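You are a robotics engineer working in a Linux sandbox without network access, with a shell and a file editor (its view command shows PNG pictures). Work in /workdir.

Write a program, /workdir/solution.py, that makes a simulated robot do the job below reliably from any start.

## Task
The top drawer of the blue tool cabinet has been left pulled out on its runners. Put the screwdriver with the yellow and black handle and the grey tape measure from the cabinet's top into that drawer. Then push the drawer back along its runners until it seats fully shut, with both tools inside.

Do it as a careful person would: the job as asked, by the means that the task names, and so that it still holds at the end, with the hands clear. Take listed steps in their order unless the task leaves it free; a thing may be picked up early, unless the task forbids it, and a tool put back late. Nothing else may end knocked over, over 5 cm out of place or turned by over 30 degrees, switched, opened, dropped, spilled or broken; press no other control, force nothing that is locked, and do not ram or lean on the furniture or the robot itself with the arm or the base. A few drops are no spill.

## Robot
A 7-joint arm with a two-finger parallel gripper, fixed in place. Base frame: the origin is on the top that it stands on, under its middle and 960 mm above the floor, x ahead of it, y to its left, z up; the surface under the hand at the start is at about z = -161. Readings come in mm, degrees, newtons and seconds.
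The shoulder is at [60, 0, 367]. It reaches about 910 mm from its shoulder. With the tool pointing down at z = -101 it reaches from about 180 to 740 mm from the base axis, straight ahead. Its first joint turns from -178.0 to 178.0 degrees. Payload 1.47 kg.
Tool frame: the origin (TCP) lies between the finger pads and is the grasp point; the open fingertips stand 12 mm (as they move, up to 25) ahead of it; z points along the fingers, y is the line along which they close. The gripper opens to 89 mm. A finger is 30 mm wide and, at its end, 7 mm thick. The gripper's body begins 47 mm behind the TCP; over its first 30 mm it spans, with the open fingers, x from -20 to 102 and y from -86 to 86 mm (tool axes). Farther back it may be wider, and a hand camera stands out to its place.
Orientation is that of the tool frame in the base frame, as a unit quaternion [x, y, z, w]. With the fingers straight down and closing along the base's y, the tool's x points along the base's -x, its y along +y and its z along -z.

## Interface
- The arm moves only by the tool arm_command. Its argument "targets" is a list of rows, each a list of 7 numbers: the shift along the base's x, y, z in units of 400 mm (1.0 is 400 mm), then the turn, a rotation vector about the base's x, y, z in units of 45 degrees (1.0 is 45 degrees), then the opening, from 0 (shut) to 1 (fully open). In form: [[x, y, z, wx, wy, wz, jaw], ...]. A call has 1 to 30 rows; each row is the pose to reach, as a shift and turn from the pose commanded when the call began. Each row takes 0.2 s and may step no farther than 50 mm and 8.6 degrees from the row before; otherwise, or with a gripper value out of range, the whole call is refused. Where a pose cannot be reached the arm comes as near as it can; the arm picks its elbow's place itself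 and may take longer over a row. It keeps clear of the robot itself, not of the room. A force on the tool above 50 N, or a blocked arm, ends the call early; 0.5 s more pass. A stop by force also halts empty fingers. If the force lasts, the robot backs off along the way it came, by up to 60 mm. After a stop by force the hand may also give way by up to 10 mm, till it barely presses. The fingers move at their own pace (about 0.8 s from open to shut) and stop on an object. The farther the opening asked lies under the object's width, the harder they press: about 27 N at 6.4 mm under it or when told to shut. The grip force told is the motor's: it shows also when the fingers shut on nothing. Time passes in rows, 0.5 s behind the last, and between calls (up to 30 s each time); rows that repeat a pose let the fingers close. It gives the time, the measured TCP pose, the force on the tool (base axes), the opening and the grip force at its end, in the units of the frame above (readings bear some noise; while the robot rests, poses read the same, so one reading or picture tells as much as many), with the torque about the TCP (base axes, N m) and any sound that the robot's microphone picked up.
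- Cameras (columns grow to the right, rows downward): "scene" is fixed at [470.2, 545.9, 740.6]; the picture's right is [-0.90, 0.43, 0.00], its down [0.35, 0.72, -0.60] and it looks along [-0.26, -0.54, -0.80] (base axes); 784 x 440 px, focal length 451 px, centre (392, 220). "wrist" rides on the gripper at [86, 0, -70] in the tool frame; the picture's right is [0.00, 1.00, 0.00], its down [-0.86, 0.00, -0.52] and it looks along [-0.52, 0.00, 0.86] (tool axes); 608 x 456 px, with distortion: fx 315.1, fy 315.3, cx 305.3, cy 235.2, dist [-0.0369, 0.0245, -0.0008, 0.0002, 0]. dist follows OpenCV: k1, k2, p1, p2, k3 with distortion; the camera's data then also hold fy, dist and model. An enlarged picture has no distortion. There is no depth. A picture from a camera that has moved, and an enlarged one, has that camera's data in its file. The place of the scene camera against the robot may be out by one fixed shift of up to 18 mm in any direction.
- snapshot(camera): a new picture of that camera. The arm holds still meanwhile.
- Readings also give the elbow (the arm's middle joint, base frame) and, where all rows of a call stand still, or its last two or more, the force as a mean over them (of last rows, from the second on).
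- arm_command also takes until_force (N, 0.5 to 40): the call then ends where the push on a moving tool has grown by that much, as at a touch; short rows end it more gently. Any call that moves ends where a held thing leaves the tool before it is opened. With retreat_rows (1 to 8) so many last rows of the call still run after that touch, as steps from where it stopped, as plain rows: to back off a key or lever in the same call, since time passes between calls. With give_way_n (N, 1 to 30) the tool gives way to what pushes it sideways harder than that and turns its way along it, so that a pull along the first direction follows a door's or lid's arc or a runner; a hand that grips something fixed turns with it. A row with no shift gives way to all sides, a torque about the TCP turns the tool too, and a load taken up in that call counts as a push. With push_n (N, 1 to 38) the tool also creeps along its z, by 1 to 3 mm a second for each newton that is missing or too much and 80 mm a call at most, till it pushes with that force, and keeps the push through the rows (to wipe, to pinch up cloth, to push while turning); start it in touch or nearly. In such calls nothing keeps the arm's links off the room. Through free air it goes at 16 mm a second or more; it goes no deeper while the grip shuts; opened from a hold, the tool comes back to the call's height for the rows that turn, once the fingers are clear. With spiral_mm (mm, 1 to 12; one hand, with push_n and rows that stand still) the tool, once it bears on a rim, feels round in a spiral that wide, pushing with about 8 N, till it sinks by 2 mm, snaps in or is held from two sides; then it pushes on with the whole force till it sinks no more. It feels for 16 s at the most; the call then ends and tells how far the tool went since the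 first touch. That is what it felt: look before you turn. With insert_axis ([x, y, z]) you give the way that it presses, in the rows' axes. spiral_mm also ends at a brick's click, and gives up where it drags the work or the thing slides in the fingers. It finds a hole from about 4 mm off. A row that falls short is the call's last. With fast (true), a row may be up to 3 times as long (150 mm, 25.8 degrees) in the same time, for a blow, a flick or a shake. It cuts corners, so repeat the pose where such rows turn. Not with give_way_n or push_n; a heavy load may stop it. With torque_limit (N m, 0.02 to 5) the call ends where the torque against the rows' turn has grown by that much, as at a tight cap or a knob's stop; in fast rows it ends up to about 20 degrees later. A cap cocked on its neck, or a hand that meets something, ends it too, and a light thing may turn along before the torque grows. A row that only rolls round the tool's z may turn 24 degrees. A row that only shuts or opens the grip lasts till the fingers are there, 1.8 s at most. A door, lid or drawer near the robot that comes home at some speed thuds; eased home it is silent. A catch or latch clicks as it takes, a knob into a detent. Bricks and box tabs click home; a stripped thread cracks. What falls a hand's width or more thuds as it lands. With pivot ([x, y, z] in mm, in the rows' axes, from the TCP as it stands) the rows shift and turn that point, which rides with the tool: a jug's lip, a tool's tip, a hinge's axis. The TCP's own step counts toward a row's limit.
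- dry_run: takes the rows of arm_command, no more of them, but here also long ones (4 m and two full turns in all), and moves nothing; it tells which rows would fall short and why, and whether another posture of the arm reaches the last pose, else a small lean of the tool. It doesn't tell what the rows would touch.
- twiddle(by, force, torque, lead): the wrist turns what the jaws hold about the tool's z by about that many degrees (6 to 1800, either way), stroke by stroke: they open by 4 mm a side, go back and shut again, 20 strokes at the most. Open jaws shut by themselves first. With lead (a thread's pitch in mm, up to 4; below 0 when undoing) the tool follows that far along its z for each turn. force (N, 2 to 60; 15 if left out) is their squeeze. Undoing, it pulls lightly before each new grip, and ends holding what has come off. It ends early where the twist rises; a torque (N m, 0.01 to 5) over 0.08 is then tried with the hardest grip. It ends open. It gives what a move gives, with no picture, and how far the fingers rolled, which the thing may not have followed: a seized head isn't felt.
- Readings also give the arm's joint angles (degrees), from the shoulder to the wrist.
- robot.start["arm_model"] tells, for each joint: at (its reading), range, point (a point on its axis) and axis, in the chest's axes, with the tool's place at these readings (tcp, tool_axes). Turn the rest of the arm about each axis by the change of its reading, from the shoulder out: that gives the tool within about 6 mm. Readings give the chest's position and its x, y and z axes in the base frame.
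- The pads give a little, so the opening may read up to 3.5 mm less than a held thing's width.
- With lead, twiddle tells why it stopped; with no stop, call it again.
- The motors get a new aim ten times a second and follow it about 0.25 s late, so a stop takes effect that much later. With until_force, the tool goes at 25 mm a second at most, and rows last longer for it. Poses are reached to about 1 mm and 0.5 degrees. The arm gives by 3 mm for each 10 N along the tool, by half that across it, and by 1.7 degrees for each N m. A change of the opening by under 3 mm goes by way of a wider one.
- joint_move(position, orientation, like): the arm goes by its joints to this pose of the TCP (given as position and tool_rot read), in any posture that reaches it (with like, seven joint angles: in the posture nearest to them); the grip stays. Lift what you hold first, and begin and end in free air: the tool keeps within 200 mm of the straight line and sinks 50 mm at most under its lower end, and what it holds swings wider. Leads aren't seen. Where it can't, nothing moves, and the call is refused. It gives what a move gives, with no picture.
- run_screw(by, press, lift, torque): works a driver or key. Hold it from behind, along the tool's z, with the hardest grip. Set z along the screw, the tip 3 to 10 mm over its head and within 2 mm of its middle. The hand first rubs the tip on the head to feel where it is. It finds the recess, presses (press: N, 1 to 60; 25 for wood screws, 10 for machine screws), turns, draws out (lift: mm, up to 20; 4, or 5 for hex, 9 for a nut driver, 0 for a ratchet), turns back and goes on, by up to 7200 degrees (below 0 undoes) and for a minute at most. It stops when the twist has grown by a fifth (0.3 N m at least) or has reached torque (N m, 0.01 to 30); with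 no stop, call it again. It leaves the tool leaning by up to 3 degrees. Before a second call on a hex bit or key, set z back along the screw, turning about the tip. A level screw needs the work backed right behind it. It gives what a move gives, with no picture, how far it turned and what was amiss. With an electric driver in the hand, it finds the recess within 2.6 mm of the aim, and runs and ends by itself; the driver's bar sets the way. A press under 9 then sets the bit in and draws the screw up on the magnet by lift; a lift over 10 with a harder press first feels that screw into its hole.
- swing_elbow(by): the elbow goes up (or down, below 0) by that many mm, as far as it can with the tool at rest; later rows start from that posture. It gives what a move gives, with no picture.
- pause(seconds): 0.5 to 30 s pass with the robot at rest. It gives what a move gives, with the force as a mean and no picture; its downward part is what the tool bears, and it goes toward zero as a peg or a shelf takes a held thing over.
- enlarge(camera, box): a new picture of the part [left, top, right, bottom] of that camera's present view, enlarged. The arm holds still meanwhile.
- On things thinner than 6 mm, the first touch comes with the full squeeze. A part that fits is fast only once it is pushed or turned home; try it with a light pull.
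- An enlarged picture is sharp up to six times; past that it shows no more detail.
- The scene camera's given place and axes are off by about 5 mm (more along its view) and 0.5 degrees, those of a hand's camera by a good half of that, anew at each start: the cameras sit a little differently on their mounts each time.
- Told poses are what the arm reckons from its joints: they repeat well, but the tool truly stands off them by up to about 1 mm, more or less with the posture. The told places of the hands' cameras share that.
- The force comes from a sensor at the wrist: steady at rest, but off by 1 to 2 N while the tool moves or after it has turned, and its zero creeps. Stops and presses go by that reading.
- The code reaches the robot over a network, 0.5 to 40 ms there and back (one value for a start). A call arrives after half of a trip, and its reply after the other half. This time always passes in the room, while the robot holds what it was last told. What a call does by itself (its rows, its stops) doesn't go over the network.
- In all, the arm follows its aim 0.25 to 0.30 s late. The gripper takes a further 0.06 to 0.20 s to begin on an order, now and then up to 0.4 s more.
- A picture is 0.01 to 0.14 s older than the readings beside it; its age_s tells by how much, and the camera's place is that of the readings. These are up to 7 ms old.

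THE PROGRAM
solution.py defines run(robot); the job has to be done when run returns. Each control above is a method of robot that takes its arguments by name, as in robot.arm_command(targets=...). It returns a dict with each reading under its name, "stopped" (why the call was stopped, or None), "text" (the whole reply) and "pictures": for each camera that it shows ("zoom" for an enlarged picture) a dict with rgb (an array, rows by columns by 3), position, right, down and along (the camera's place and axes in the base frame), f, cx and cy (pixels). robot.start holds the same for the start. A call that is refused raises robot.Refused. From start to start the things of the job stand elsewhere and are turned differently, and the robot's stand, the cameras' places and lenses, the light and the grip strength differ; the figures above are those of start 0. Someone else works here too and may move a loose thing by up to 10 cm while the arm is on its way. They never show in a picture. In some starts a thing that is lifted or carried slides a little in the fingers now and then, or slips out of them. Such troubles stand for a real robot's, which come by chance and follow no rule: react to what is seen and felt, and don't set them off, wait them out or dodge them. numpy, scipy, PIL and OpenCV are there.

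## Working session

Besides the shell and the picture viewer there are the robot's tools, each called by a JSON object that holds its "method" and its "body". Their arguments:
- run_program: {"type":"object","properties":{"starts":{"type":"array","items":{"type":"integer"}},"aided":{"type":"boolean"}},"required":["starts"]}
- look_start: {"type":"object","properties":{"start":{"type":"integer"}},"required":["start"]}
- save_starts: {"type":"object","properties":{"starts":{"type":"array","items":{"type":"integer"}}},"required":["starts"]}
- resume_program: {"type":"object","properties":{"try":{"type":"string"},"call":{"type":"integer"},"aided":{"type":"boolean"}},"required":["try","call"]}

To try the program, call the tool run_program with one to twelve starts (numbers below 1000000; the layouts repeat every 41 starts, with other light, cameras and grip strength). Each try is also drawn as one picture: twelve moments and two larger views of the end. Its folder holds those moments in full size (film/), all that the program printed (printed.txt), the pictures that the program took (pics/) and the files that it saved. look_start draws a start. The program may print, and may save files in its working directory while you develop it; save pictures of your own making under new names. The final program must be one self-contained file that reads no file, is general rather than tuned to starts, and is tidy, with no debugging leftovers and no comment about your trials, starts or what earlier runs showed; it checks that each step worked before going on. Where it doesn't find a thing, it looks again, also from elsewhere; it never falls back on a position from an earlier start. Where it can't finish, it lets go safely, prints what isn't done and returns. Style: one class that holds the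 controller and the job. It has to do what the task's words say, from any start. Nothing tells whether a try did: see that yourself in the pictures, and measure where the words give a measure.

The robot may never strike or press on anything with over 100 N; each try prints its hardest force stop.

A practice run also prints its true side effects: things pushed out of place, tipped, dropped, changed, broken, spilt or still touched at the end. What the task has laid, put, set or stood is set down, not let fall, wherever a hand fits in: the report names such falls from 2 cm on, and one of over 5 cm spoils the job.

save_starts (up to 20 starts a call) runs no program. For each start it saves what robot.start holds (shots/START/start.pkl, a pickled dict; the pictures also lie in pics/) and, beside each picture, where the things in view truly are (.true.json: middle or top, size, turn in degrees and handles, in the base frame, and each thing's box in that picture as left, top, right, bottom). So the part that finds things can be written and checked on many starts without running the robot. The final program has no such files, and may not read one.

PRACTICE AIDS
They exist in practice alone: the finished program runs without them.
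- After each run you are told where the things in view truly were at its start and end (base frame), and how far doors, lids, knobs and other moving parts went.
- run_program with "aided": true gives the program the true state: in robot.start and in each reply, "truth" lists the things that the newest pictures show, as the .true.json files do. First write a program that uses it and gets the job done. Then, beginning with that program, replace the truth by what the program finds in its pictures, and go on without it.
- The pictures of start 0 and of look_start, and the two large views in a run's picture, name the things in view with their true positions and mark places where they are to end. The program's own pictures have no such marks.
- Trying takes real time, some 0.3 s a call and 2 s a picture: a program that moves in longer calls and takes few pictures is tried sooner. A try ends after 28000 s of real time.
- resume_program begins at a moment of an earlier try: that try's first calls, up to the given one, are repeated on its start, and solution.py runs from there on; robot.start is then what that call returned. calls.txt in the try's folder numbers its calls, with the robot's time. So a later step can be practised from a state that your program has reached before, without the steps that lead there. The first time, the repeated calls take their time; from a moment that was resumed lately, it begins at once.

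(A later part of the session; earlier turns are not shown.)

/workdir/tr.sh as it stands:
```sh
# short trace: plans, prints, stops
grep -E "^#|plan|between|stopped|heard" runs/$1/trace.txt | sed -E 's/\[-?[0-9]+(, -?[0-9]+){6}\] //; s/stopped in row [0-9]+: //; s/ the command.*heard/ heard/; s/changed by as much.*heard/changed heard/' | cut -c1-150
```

{"method": "run_program", "body": {"starts": [103,104,105,106,107,108,109,110,111,112,113,114]}}

```text
start 103: the program ran to its end; ended at 138 s after 79 calls; force stops 0; side effects: none; picture: runs/029_start103/film.png
truly, at the start (base frame, mm): cross screwdriver middle [144.0, -358.0, 15.0], turned -24.0 degrees; top tool cabinet drawer middle [449.0, -200.0, -119.0], slid to 220.0 (shut 0.0, open 375.0); tape measure middle [226.0, -150.0, 33.0], turned 73.0 degrees; insulating tape middle [0.0, -365.0, 10.0], turned 90.0 degrees
truly, at the end (base frame, mm): top tool cabinet drawer middle [229.0, -200.0, -119.0], slid to -0.0 (shut 0.0, open 375.0)
truly, parts that move: top tool cabinet drawer slides from 0 (shut) to 375 (open) mm: 220 at the start, -0 to 220 on the way, -0 at the end; second tool cabinet drawer slides from 0 (shut) to 375 (open) mm: 0 at the start, 0 to 0 on the way, 0 at the end; third tool cabinet drawer slides from 0 (shut) to 375 (open) mm: 0 at the start, 0 to 0 on the way, 0 at the end
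The screwdriver slipped out of the fingers; looking for it.
Both tools are in the drawer and it is shut.

start 104: the program ran to its end; ended at 114 s after 58 calls; force stops 0; side effects: none; picture: runs/029_start104/film.png
truly, at the start (base frame, mm): cross screwdriver middle [144.0, 407.0, 15.0], turned -111.0 degrees; top tool cabinet drawer middle [349.0, 200.0, -119.0], slid to 220.0 (shut 0.0, open 375.0); tape measure middle [27.0, 262.0, 33.0], turned -175.0 degrees; hex key set middle [389.0, 214.0, -147.0], turned 99.0 degrees
truly, at the end (base frame, mm): top tool cabinet drawer middle [129.0, 200.0, -119.0], slid to -0.0 (shut 0.0, open 375.0)
truly, parts that move: top tool cabinet drawer slides from 0 (shut) to 375 (open) mm: 220 at the start, -0 to 220 on the way, -0 at the end
Both tools are in the drawer and it is shut.

start 105: the program ran to its end; ended at 221 s after 120 calls; force stops 0; side effects: none; picture: runs/029_start105/film.png
truly, at the start (base frame, mm): cross screwdriver middle [304.0, -47.0, 15.0], turned 117.0 degrees; top tool cabinet drawer middle [388.0, 105.0, -119.0], slid to 220.0 (shut 0.0, open 375.0); tape measure middle [126.0, -292.0, 33.0], turned 133.0 degrees
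truly, at the end (base frame, mm): top tool cabinet drawer middle [233.0, -50.0, -119.0], slid to -0.0 (shut 0.0, open 375.0)
truly, parts that move: top tool cabinet drawer slides from 0 (shut) to 375 (open) mm: 220 at the start, -0 to 220 on the way, -0 at the end
The tape measure slipped out of the fingers; looking for it.
Both tools are in the drawer and it is shut.

start 106: the program ran to its end; ended at 223 s after 135 calls; force stops 0; side effects: none; picture: runs/029_start106/film.png
truly, at the start (base frame, mm): cross screwdriver middle [206.0, 236.0, 15.0], turned 0.0 degrees; top tool cabinet drawer middle [200.0, 449.0, -119.0], slid to 220.0 (shut 0.0, open 375.0); tape measure middle [489.0, 194.0, 33.0], turned -171.0 degrees
truly, at the end (base frame, mm): top tool cabinet drawer middle [200.0, 229.0, -119.0], slid to -0.0 (shut 0.0, open 375.0)
truly, parts that move: top tool cabinet drawer slides from 0 (shut) to 375 (open) mm: 220 at the start, -0 to 220 on the way, -0 at the end
The screwdriver slipped out of the fingers; looking for it.
The screwdriver slipped out of the fingers; looking for it.
The tape measure slipped out of the fingers; looking for it.
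Both tools are in the drawer and it is shut.

start 107: the program ran to its end; ended at 1852 s after 1900 calls; force stops 0; side effects: none; picture: runs/029_start107/film.png
truly, at the start (base frame, mm): cross screwdriver middle [381.0, 55.0, 15.0], turned 153.0 degrees; top tool cabinet drawer middle [200.0, 249.0, -119.0], slid to 220.0 (shut 0.0, open 375.0); tape measure middle [126.0, -196.0, 33.0], turned -148.0 degrees; insulating tape middle [317.0, -200.0, 10.0], turned 180.0 degrees
truly, at the end (base frame, mm): cross screwdriver middle [320.0, 234.0, -146.0], turned -161.0 degrees; top tool cabinet drawer middle [200.0, 249.0, -119.0], slid to 220.0 (shut 0.0, open 375.0); tape measure middle [172.0, -252.0, 16.0], turned -120.0 degrees; hex key set middle [186.0, 289.0, -147.0], turned -171.0 degrees
truly, parts that move: top tool cabinet drawer slides from 0 (shut) to 375 (open) mm: 220 at the start, 220 to 220 on the way, 220 at the end
The tape measure slipped out of the fingers; looking for it.
The tape measure slipped out of the fingers; looking for it.
Not done: the tape measure could not be put into the drawer, which is left open.

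start 108: the program ran to its end; ended at 169 s after 87 calls; force stops 0; side effects: none; picture: runs/029_start108/film.png
truly, at the start (base frame, mm): cross screwdriver middle [115.0, -184.0, 15.0], turned 63.0 degrees; top tool cabinet drawer middle [318.0, 105.0, -119.0], slid to 220.0 (shut 0.0, open 375.0); tape measure middle [353.0, -172.0, 33.0], turned -154.0 degrees; hex key set middle [336.0, 144.0, -147.0], turned 144.0 degrees
truly, at the end (base frame, mm): top tool cabinet drawer middle [162.0, -50.0, -119.0], slid to -0.0 (shut 0.0, open 375.0)
truly, parts that move: top tool cabinet drawer slides from 0 (shut) to 375 (open) mm: 220 at the start, -0 to 220 on the way, -0 at the end; second tool cabinet drawer slides from 0 (shut) to 375 (open) mm: 0 at the start, 0 to 0 on the way, 0 at the end
The tape measure slipped out of the fingers; looking for it.
Both tools are in the drawer and it is shut.

start 109: the program ran to its end; ended at 119 s after 66 calls; force stops 0; side effects: none; picture: runs/029_start109/film.png
truly, at the start (base frame, mm): cross screwdriver middle [408.0, 23.0, 15.0], turned -25.0 degrees; top tool cabinet drawer middle [459.0, 176.0, -119.0], slid to 220.0 (shut 0.0, open 375.0); tape measure middle [253.0, -60.0, 33.0], turned 128.0 degrees; hex key middle [287.0, 266.0, -159.0], turned 132.0 degrees; hex key set middle [478.0, 214.0, -147.0], turned 144.0 degrees; hex key middle [358.0, 115.0, -159.0], turned 168.0 degrees
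truly, at the end (base frame, mm): top tool cabinet drawer middle [303.0, 21.0, -119.0], slid to -0.0 (shut 0.0, open 375.0)
truly, parts that move: top tool cabinet drawer slides from 0 (shut) to 375 (open) mm: 220 at the start, -0 to 220 on the way, -0 at the end
Both tools are in the drawer and it is shut.

start 110: the program ran to its end; ended at 200 s after 107 calls; force stops 0; side effects: none; picture: runs/029_start110/film.png
truly, at the start (base frame, mm): cross screwdriver middle [71.0, 281.0, 15.0], turned 5.0 degrees; top tool cabinet drawer middle [200.0, 449.0, -119.0], slid to 220.0 (shut 0.0, open 375.0); tape measure middle [285.0, 172.0, 33.0], turned -115.0 degrees; insulating tape middle [361.0, 0.0, 10.0], turned -180.0 degrees
truly, at the end (base frame, mm): top tool cabinet drawer middle [200.0, 229.0, -119.0], slid to -0.0 (shut 0.0, open 375.0)
truly, parts that move: top tool cabinet drawer slides from 0 (shut) to 375 (open) mm: 220 at the start, -0 to 220.1 on the way, -0 at the end
The screwdriver slipped out of the fingers; looking for it.
Both tools are in the drawer and it is shut.

start 111: the program ran to its end; ended at 138 s after 74 calls; force stops 0; side effects: none; picture: runs/029_start111/film.png
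truly, at the start (base frame, mm): cross screwdriver middle [131.0, -162.0, 15.0], turned -158.0 degrees; top tool cabinet drawer middle [318.0, 105.0, -119.0], slid to 220.0 (shut 0.0, open 375.0); tape measure middle [234.0, -324.0, 33.0], turned 166.0 degrees; hex key set middle [336.0, 144.0, -147.0], turned 144.0 degrees
truly, at the end (base frame, mm): top tool cabinet drawer middle [162.0, -50.0, -119.0], slid to -0.0 (shut 0.0, open 375.0)
truly, parts that move: top tool cabinet drawer slides from 0 (shut) to 375 (open) mm: 220 at the start, -0 to 220 on the way, -0 at the end
The screwdriver is not between the fingers; looking again.
Both tools are in the drawer and it is shut.

start 112: the program ran to its end; ended at 190 s after 125 calls; force stops 1, the hardest at 50 N; side effects: none; picture: runs/029_start112/film.png
truly, at the start (base frame, mm): cross screwdriver middle [392.0, -96.0, 15.0], turned 148.0 degrees; top tool cabinet drawer middle [353.0, 141.0, -119.0], slid to 220.0 (shut 0.0, open 375.0); tape measure middle [257.0, -156.0, 33.0], turned -102.0 degrees; hex key set middle [372.0, 179.0, -147.0], turned 144.0 degrees
truly, at the end (base frame, mm): top tool cabinet drawer middle [197.0, -15.0, -119.0], slid to -0.0 (shut 0.0, open 375.0)
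truly, parts that move: top tool cabinet drawer slides from 0 (shut) to 375 (open) mm: 220 at the start, -0 to 220 on the way, -0 at the end; second tool cabinet drawer slides from 0 (shut) to 375 (open) mm: 0 at the start, 0 to 0 on the way, 0 at the end
The tape measure slipped out of the fingers; looking for it.
Both tools are in the drawer and it is shut.

start 113: the program ran to its end; ended at 174 s after 103 calls; force stops 0; side effects: none; picture: runs/029_start113/film.png
truly, at the start (base frame, mm): cross screwdriver middle [172.0, 156.0, 15.0], turned 160.0 degrees; top tool cabinet drawer middle [388.0, 247.0, -119.0], slid to 220.0 (shut 0.0, open 375.0); tape measure middle [345.0, -106.0, 33.0], turned -112.0 degrees
truly, at the end (base frame, mm): top tool cabinet drawer middle [233.0, 91.0, -119.0], slid to -0.0 (shut 0.0, open 375.0)
truly, parts that move: top tool cabinet drawer slides from 0 (shut) to 375 (open) mm: 220 at the start, -0 to 220 on the way, -0 at the end; second tool cabinet drawer slides from 0 (shut) to 375 (open) mm: 0 at the start, 0 to 0 on the way, 0 at the end
Both tools are in the drawer and it is shut.

start 114: the program ran to its end; ended at 129 s after 67 calls; force stops 0; side effects: none; picture: runs/029_start114/film.png
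truly, at the start (base frame, mm): cross screwdriver middle [218.0, -23.0, 15.0], turned -145.0 degrees; top tool cabinet drawer middle [449.0, 0.0, -119.0], slid to 220.0 (shut 0.0, open 375.0); tape measure middle [216.0, -186.0, 33.0], turned 86.0 degrees; insulating tape middle [0.0, -217.0, 10.0], turned 90.0 degrees
truly, at the end (base frame, mm): top tool cabinet drawer middle [229.0, 0.0, -119.0], slid to -0.0 (shut 0.0, open 375.0)
truly, parts that move: top tool cabinet drawer slides from 0 (shut) to 375 (open) mm: 220 at the start, -0 to 220 on the way, -0 at the end; second tool cabinet drawer slides from 0 (shut) to 375 (open) mm: 0 at the start, 0 to 0 on the way, 0 at the end
Both tools are in the drawer and it is shut.
```

```bash
cd /workdir && F='s/ +plan plan_//; s/array//; s/ +/ /g; s/stopped in row [0-9]+: //; s/the force on the tool changed.*/touch/'; grep -n "" runs/029_start107/trace.txt | sed -n '/slipped/,$p' | sed -E "$F" | sed -n '1,75p' | cut -c1-135; echo ...; sed -n '600,625p' runs/029_start107/trace.txt | sed -E "$F" | cut -c1-135
```

```text
49:# The tape measure slipped out of the fingers; looking for it.
50: . arm 1 76.2 [135.8, -196.3, 100.5] F [0.0, 0.1, 0.1] gap 48.1 [-30, -12, -50, 172, -2, 26, 62] 
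51: . arm 12 79.2 [161.0, -261.6, 190.2] F [1.2, 0.1, 0.4] gap 48.1 [-30, -31, -44, 164, -30, 44, 22] 
52: . arm 1 80.3 [161.1, -261.7, 190.3] F [0.9, 0.7, 0.2] gap 88.8 [-30, -31, -44, 164, -30, 44, 22] 
53: . snapshot 9
54: tape 0 0.60 [ 134. -184. 33.] -146
55:transfer tape measure 0.8s ('cost 3.3', 'put', ([ 129., -96., -108.]))
56: . arm 12 84.7 [123.5, -201.6, 120.9] F [0.2, 0.0, 0.1] gap 61.6 [-42, -19, -44, 172, -9, 33, 71] 
57: . snapshot 10
58: tape 0 0.69 [ 138. -184. 33.] -147
59:transfer tape measure 0.9s ('cost 3.3', 'put', ([ 129., -96., -108.]))
60: . arm 1 87.2 [127.1, -201.8, 120.6] F [0.2, -0.1, 0.1] gap 61.6 [-42, -18, -44, 172, -8, 32, 72] 
61: . arm 14 90.6 [136.7, -187.6, 53.2] F [0.5, -0.1, 0.1] gap 61.6 [-15, 14, -46, 167, 65, 23, 22] 
62: . snapshot 11
63: between tape measure 0.44 [1.6 1. ]
64: . arm 1 92.6 [136.4, -187.6, 53.6] F [-0.5, 0.9, 5.3] gap 32.0 [-15, 13, -46, 167, 66, 23, 22] 
65: . arm 4 94.1 [135.2, -187.9, 100.0] F [-0.3, 0.3, -2.9] gap 32.0 [-28, -15, -55, 174, -8, 26, 74] 
66: . arm 22 96.4 [201.1, -174.5, 100.4] F [0.9, 0.6, 0.2] gap 0.0 [-8, -12, -56, 173, -8, 21, 42] the held thing left the tool; the co
67:# The tape measure slipped out of the fingers; looking for it.
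68: . arm 1 97.8 [201.2, -174.3, 100.3] F [0.9, 0.5, 0.1] gap 47.6 [-7, -12, -56, 173, -8, 21, 42] 
69: . arm 8 99.9 [236.3, -217.9, 190.4] F [1.9, 0.6, 0.1] gap 47.6 [-14, -30, -42, 164, -30, 43, 22] 
70: . arm 1 101.2 [236.2, -218.1, 190.4] F [1.2, 0.8, -0.2] gap 88.8 [-14, -30, -42, 164, -30, 43, 21] 
71: . snapshot 12
72: tape 0 0.77 [ 119. -151. 16.] -124
73: . dry 8 row 8 (row 8: the arm would meet the robot's body; short by 16.0 mm and 0.0 degrees; no clear posture reaches the last p
74: . dry 8 row 8 (row 8: the arm would meet the robot's body; short by 17.0 mm and 0.0 degrees; no clear posture reaches the last p
75: . dry 9 row 9 (row 9: the arm would meet the robot's body; short by 17.0 mm and 0.0 degrees; no clear posture reaches the last p
76: . dry 7 row 7 (row 7: the arm would meet the robot's body; short by 17.0 mm and 0.0 degrees; no clear posture reaches the last p
77: . dry 7 row 7 (row 7: the arm would meet the robot's body; short by 12.0 mm and 0.0 degrees; no clear posture reaches the last p
78: . dry 7 row 7 (row 7: the arm would meet the robot's body; short by 12.0 mm and 0.0 degrees; no clear posture reaches the last p
79: . dry 8 row 8 (row 8: the arm would meet the robot's body; short by 12.0 mm and 0.0 degrees; no clear posture reaches the last p
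80: . dry 6 row 6 (row 6: the arm would meet the robot's body; short by 12.0 mm and 0.0 degrees; no clear posture reaches the last p
81: . dry 8 row 8 (row 8: the arm would meet the robot's body; short by 12.0 mm and 0.0 degrees; no clear posture reaches the last p
82: . dry 8 row 8 (row 8: the arm would meet the robot's body; short by 12.0 mm and 0.0 degrees; no clear posture reaches the last p
83: . dry 9 row 9 (row 9: the arm would meet the robot's body; short by 12.0 mm and 0.0 degrees; no clear posture reaches the last p
84: . dry 7 row 7 (row 7: the arm would meet the robot's body; short by 12.0 mm and 0.0 degrees; no clear posture reaches the last p
85:transfer tape measure 11.7s None
86:shift tape measure 13.1s ('cost 5.6', 'slide', ([ -3., -50., 0.]))
87: . arm 6 128.5 [146.2, -168.5, 89.2] F [1.2, 0.2, 0.4] gap 88.8 [1, 1, -56, 166, -13, 37, -10] 
88: . snapshot 13
89: tape 0 0.79 [ 119. -149. 16.] -129
90: . dry 10 row 10 (row 10: the arm would meet the robot's body; short by 12.0 mm and 0.0 degrees; no clear posture reaches the last
91: . dry 10 row 10 (row 10: the arm would meet the robot's body; short by 12.0 mm and 0.0 degrees; no clear posture reaches the last
92: . dry 9 row 9 (row 9: the arm would meet the robot's body; short by 7.0 mm and 0.0 degrees; no clear posture reaches the last po
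93: . dry 9 row 9 (row 9: the arm would meet the robot's body; short by 7.0 mm and 0.0 degrees; no clear posture reaches the last po
94: . dry 10 row 10 (row 10: the arm would meet the robot's body; short by 7.0 mm and 0.0 degrees; no clear posture reaches the last 
95: . dry 10 row 10 (row 10: the arm would meet the robot's body; short by 7.0 mm and 0.0 degrees; no clear posture reaches the last 
96:transfer tape measure 11.1s None
97:shift tape measure 11.7s ('cost 5.4', 'slide', ([ -8., -49., 0.]))
98: . arm 3 153.2 [144.3, -169.4, 89.3] F [0.8, 0.8, 0.6] gap 88.8 [1, 1, -58, 165, -10, 37, -9] 
99: . arm 14 156.5 [121.8, -152.5, 25.9] F [-0.2, -0.7, -0.2] gap 88.8 [-17, 23, -30, 166, 25, 20, -34] 
100: . snapshot 14
101: between tape measure 0.55 [1.8 3.5]
102: . arm 1 158.5 [121.8, -152.4, 26.1] F [-0.7, -0.4, 1.4] gap 72.9 [-17, 23, -30, 166, 25, 19, -34] 
103: . arm 7 159.6 [122.1, -153.6, 26.2] F [0.1, 0.2, 0.3] gap 72.9 [-16, 23, -31, 166, 24, 20, -33] touch
104: . arm 1 161.0 [121.7, -153.5, 25.1] F [-0.4, 0.5, -0.3] gap 88.8 [-17, 23, -30, 166, 25, 20, -33] 
105: . arm 4 162.3 [143.9, -171.0, 88.9] F [-0.4, 0.0, -0.1] gap 88.8 [6, 3, -62, 165, -8, 37, -11] 
106: . snapshot 15
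107: tape 0 0.79 [ 117. -151. 16.] -130
108: . dry 9 row 9 (row 9: the arm would meet the robot's body; short by 7.0 mm and 0.0 degrees; no clear posture reaches the last po
109: . dry 9 row 9 (row 9: the arm would meet the robot's body; short by 7.0 mm and 0.0 degrees; no clear posture reaches the last po
110: . dry 10 row 10 (row 10: the arm would meet the robot's body; short by 12.0 mm and 0.0 degrees; no clear posture reaches the last
111: . dry 10 row 10 (row 10: the arm would meet the robot's body; short by 12.0 mm and 0.0 degrees; no clear posture reaches the last
112: . dry 10 row 10 (row 10: the arm would meet the robot's body; short by 7.0 mm and 0.0 degrees; no clear posture reaches the last 
113: . dry 10 row 10 (row 10: the arm would meet the robot's body; short by 7.0 mm and 0.0 degrees; no clear posture reaches the last 
114:transfer tape measure 9.9s None
115:shift tape measure 11.7s ('cost 5.4', 'slide', ([ -9., -49., 0.]))
116: . arm 3 185.7 [141.8, -172.1, 89.8] F [0.2, 0.5, 0.0] gap 88.8 [6, 2, -64, 165, -9, 37, -10] 
117: . snapshot 16
118: tape 0 0.80 [ 117. -151. 16.] -130
119: . dry 9 row 9 (row 9: the arm would meet the robot's body; short by 7.0 mm and 0.0 degrees; no clear posture reaches the last po
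120: . dry 9 row 9 (row 9: the arm would meet the robot's body; short by 7.0 mm and 0.0 degrees; no clear posture reaches the last po
121: . dry 9 row 9 (row 9: the arm would meet the robot's body; short by 12.0 mm and 0.0 degrees; no clear posture reaches the last p
122: . dry 9 row 9 (row 9: the arm would meet the robot's body; short by 12.0 mm and 0.0 degrees; no clear posture reaches the last p
123: . dry 10 row 10 (row 10: the arm would meet the robot's body; short by 7.0 mm and 0.0 degrees; no clear posture reaches the last 
...
 . arm 22 1848.2 [347.9, 47.2, 217.2] F [1.2, -0.5, 0.0] gap 87.6 [52, -35, -45, 160, -31, 51, 31] 
 . arm 15 1851.7 [199.1, 271.7, 300.1] F [0.3, -0.3, 0.2] gap 87.6 [96, -36, -30, 149, -19, 65, -11] 
 . arm 1 1852.4 [199.4, 271.6, 300.1] F [0.4, -0.2, 0.1] gap 87.6 [96, -36, -30, 149, -19, 65, -11] 
 . snapshot 99
 screw -161 0.80 [ 322. 231. -146.] -163
 tape 0 0.18 [ 178. -256. 16.] 78
# Not done: the tape measure could not be put into the drawer, which is left open.
cabinet [199.8 147.3] 90.0 218.0
```

```bash
cd /workdir && F='s/ +plan plan_//; s/array//; s/ +/ /g; s/stopped in row [0-9]+: //; s/the force on the tool changed.*/touch/'; grep -B22 -A14 "passed its limit" runs/029_start112/trace.txt | sed -E "$F" | cut -c1-165
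```

```text
 screw 0 0.59 [392. -95. 16.] 148
 tape 0 0.65 [ 259. -157. 33.] -98
transfer screwdriver 0.8s ('cost 2.4', 'put', ([ 102., -159., -131.]))
 . arm 4 49.0 [422.4, -125.3, 99.2] F [3.8, 3.4, -1.5] gap 58.7 [11, 15, -28, 146, 35, 23, -17] 
 . snapshot 11
 screw 0 0.18 [391. -96. 16.] 149
 tape 0 0.12 [ 256. -158. 33.] 73
 . arm 4 51.7 [420.5, -103.3, 205.8] F [3.6, 3.4, -1.5] gap 58.7 [19, -8, -35, 146, -7, 40, 6] 
 . arm 1 52.9 [420.4, -103.1, 204.8] F [3.7, 3.5, -1.4] gap 88.7 [19, -8, -35, 146, -7, 40, 6] 
 . snapshot 12
 screw 0 0.59 [391. -95. 16.] 148
 tape 0 0.63 [ 258. -156. 33.] -100
transfer screwdriver 0.9s ('cost 2.4', 'put', ([ 102., -159., -131.]))
 . arm 4 57.2 [421.9, -124.9, 99.1] F [4.1, 3.4, -1.3] gap 58.7 [13, 15, -30, 146, 36, 23, -18] 
 . snapshot 13
 screw 0 0.21 [391. -96. 16.] 149
 tape 0 0.13 [ 254. -158. 33.] 72
transfer screwdriver 0.9s ('cost 2.4', 'put', ([ 102., -159., -131.]))
 . arm 3 60.6 [422.0, -125.2, 100.5] F [4.0, 3.4, -1.5] gap 58.7 [13, 15, -30, 146, 36, 23, -18] 
 . arm 15 64.2 [426.7, -119.4, 29.1] F [0.0, 0.0, 0.3] gap 58.7 [4, 30, -16, 140, 56, 17, -35] 
 . snapshot 14
 between screwdriver 0.27 [3.6 0.5]
 . arm 1 65.4 [426.6, -119.4, 31.9] F [-1.2, 0.2, 0.9] gap 32.5 [4, 29, -17, 140, 56, 17, -35] the force on the tool passed its limit at 
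 . arm 4 67.0 [426.8, -119.8, 78.4] F [0.4, 0.4, -0.7] gap 31.9 [11, 20, -26, 144, 43, 21, -23] 
 . arm 6 68.8 [467.1, 29.6, 76.7] F [-0.3, -0.1, -0.8] gap 31.9 [35, 23, -27, 140, 30, 22, 7] 
 . arm 22 73.7 [468.0, 29.3, -31.4] F [0.0, -0.1, -0.8] gap 31.9 [21, 43, -9, 132, 46, 8, -6] 
 . arm 16 77.5 [467.9, 28.6, -111.7] F [0.0, 0.0, -0.8] gap 31.9 [12, 58, 0, 122, 48, 0, -11] 
 . arm 13 79.9 [467.7, 29.0, -129.6] F [0.0, -0.1, -0.8] gap 31.9 [11, 61, 1, 119, 47, -1, -11] touch
 . arm 1 81.0 [468.0, 29.0, -128.6] F [-0.1, -0.2, -0.1] gap 47.1 [11, 61, 1, 120, 47, -1, -11] 
 . arm 10 83.6 [468.0, 28.7, -79.2] F [0.1, 0.3, -0.1] gap 47.1 [15, 52, -3, 126, 47, 4, -9] 
 . arm 7 85.6 [467.6, 29.1, 90.3] F [0.2, 0.3, -0.3] gap 47.1 [38, 21, -30, 140, 27, 24, 10] 
 . snapshot 15
 screw -161 0.70 [ 432. 43. -146.] 154
 . arm 11 89.7 [372.2, 157.9, 300.0] F [0.1, -0.2, 0.1] gap 47.1 [57, -25, -28, 143, -13, 60, -7] 
 . arm 1 91.0 [372.1, 158.0, 299.7] F [0.0, 0.0, 0.0] gap 88.7 [57, -25, -28, 143, -13, 60, -7] 
 . snapshot 16
 screw -161 0.55 [ 431. 46. -146.] 152
```

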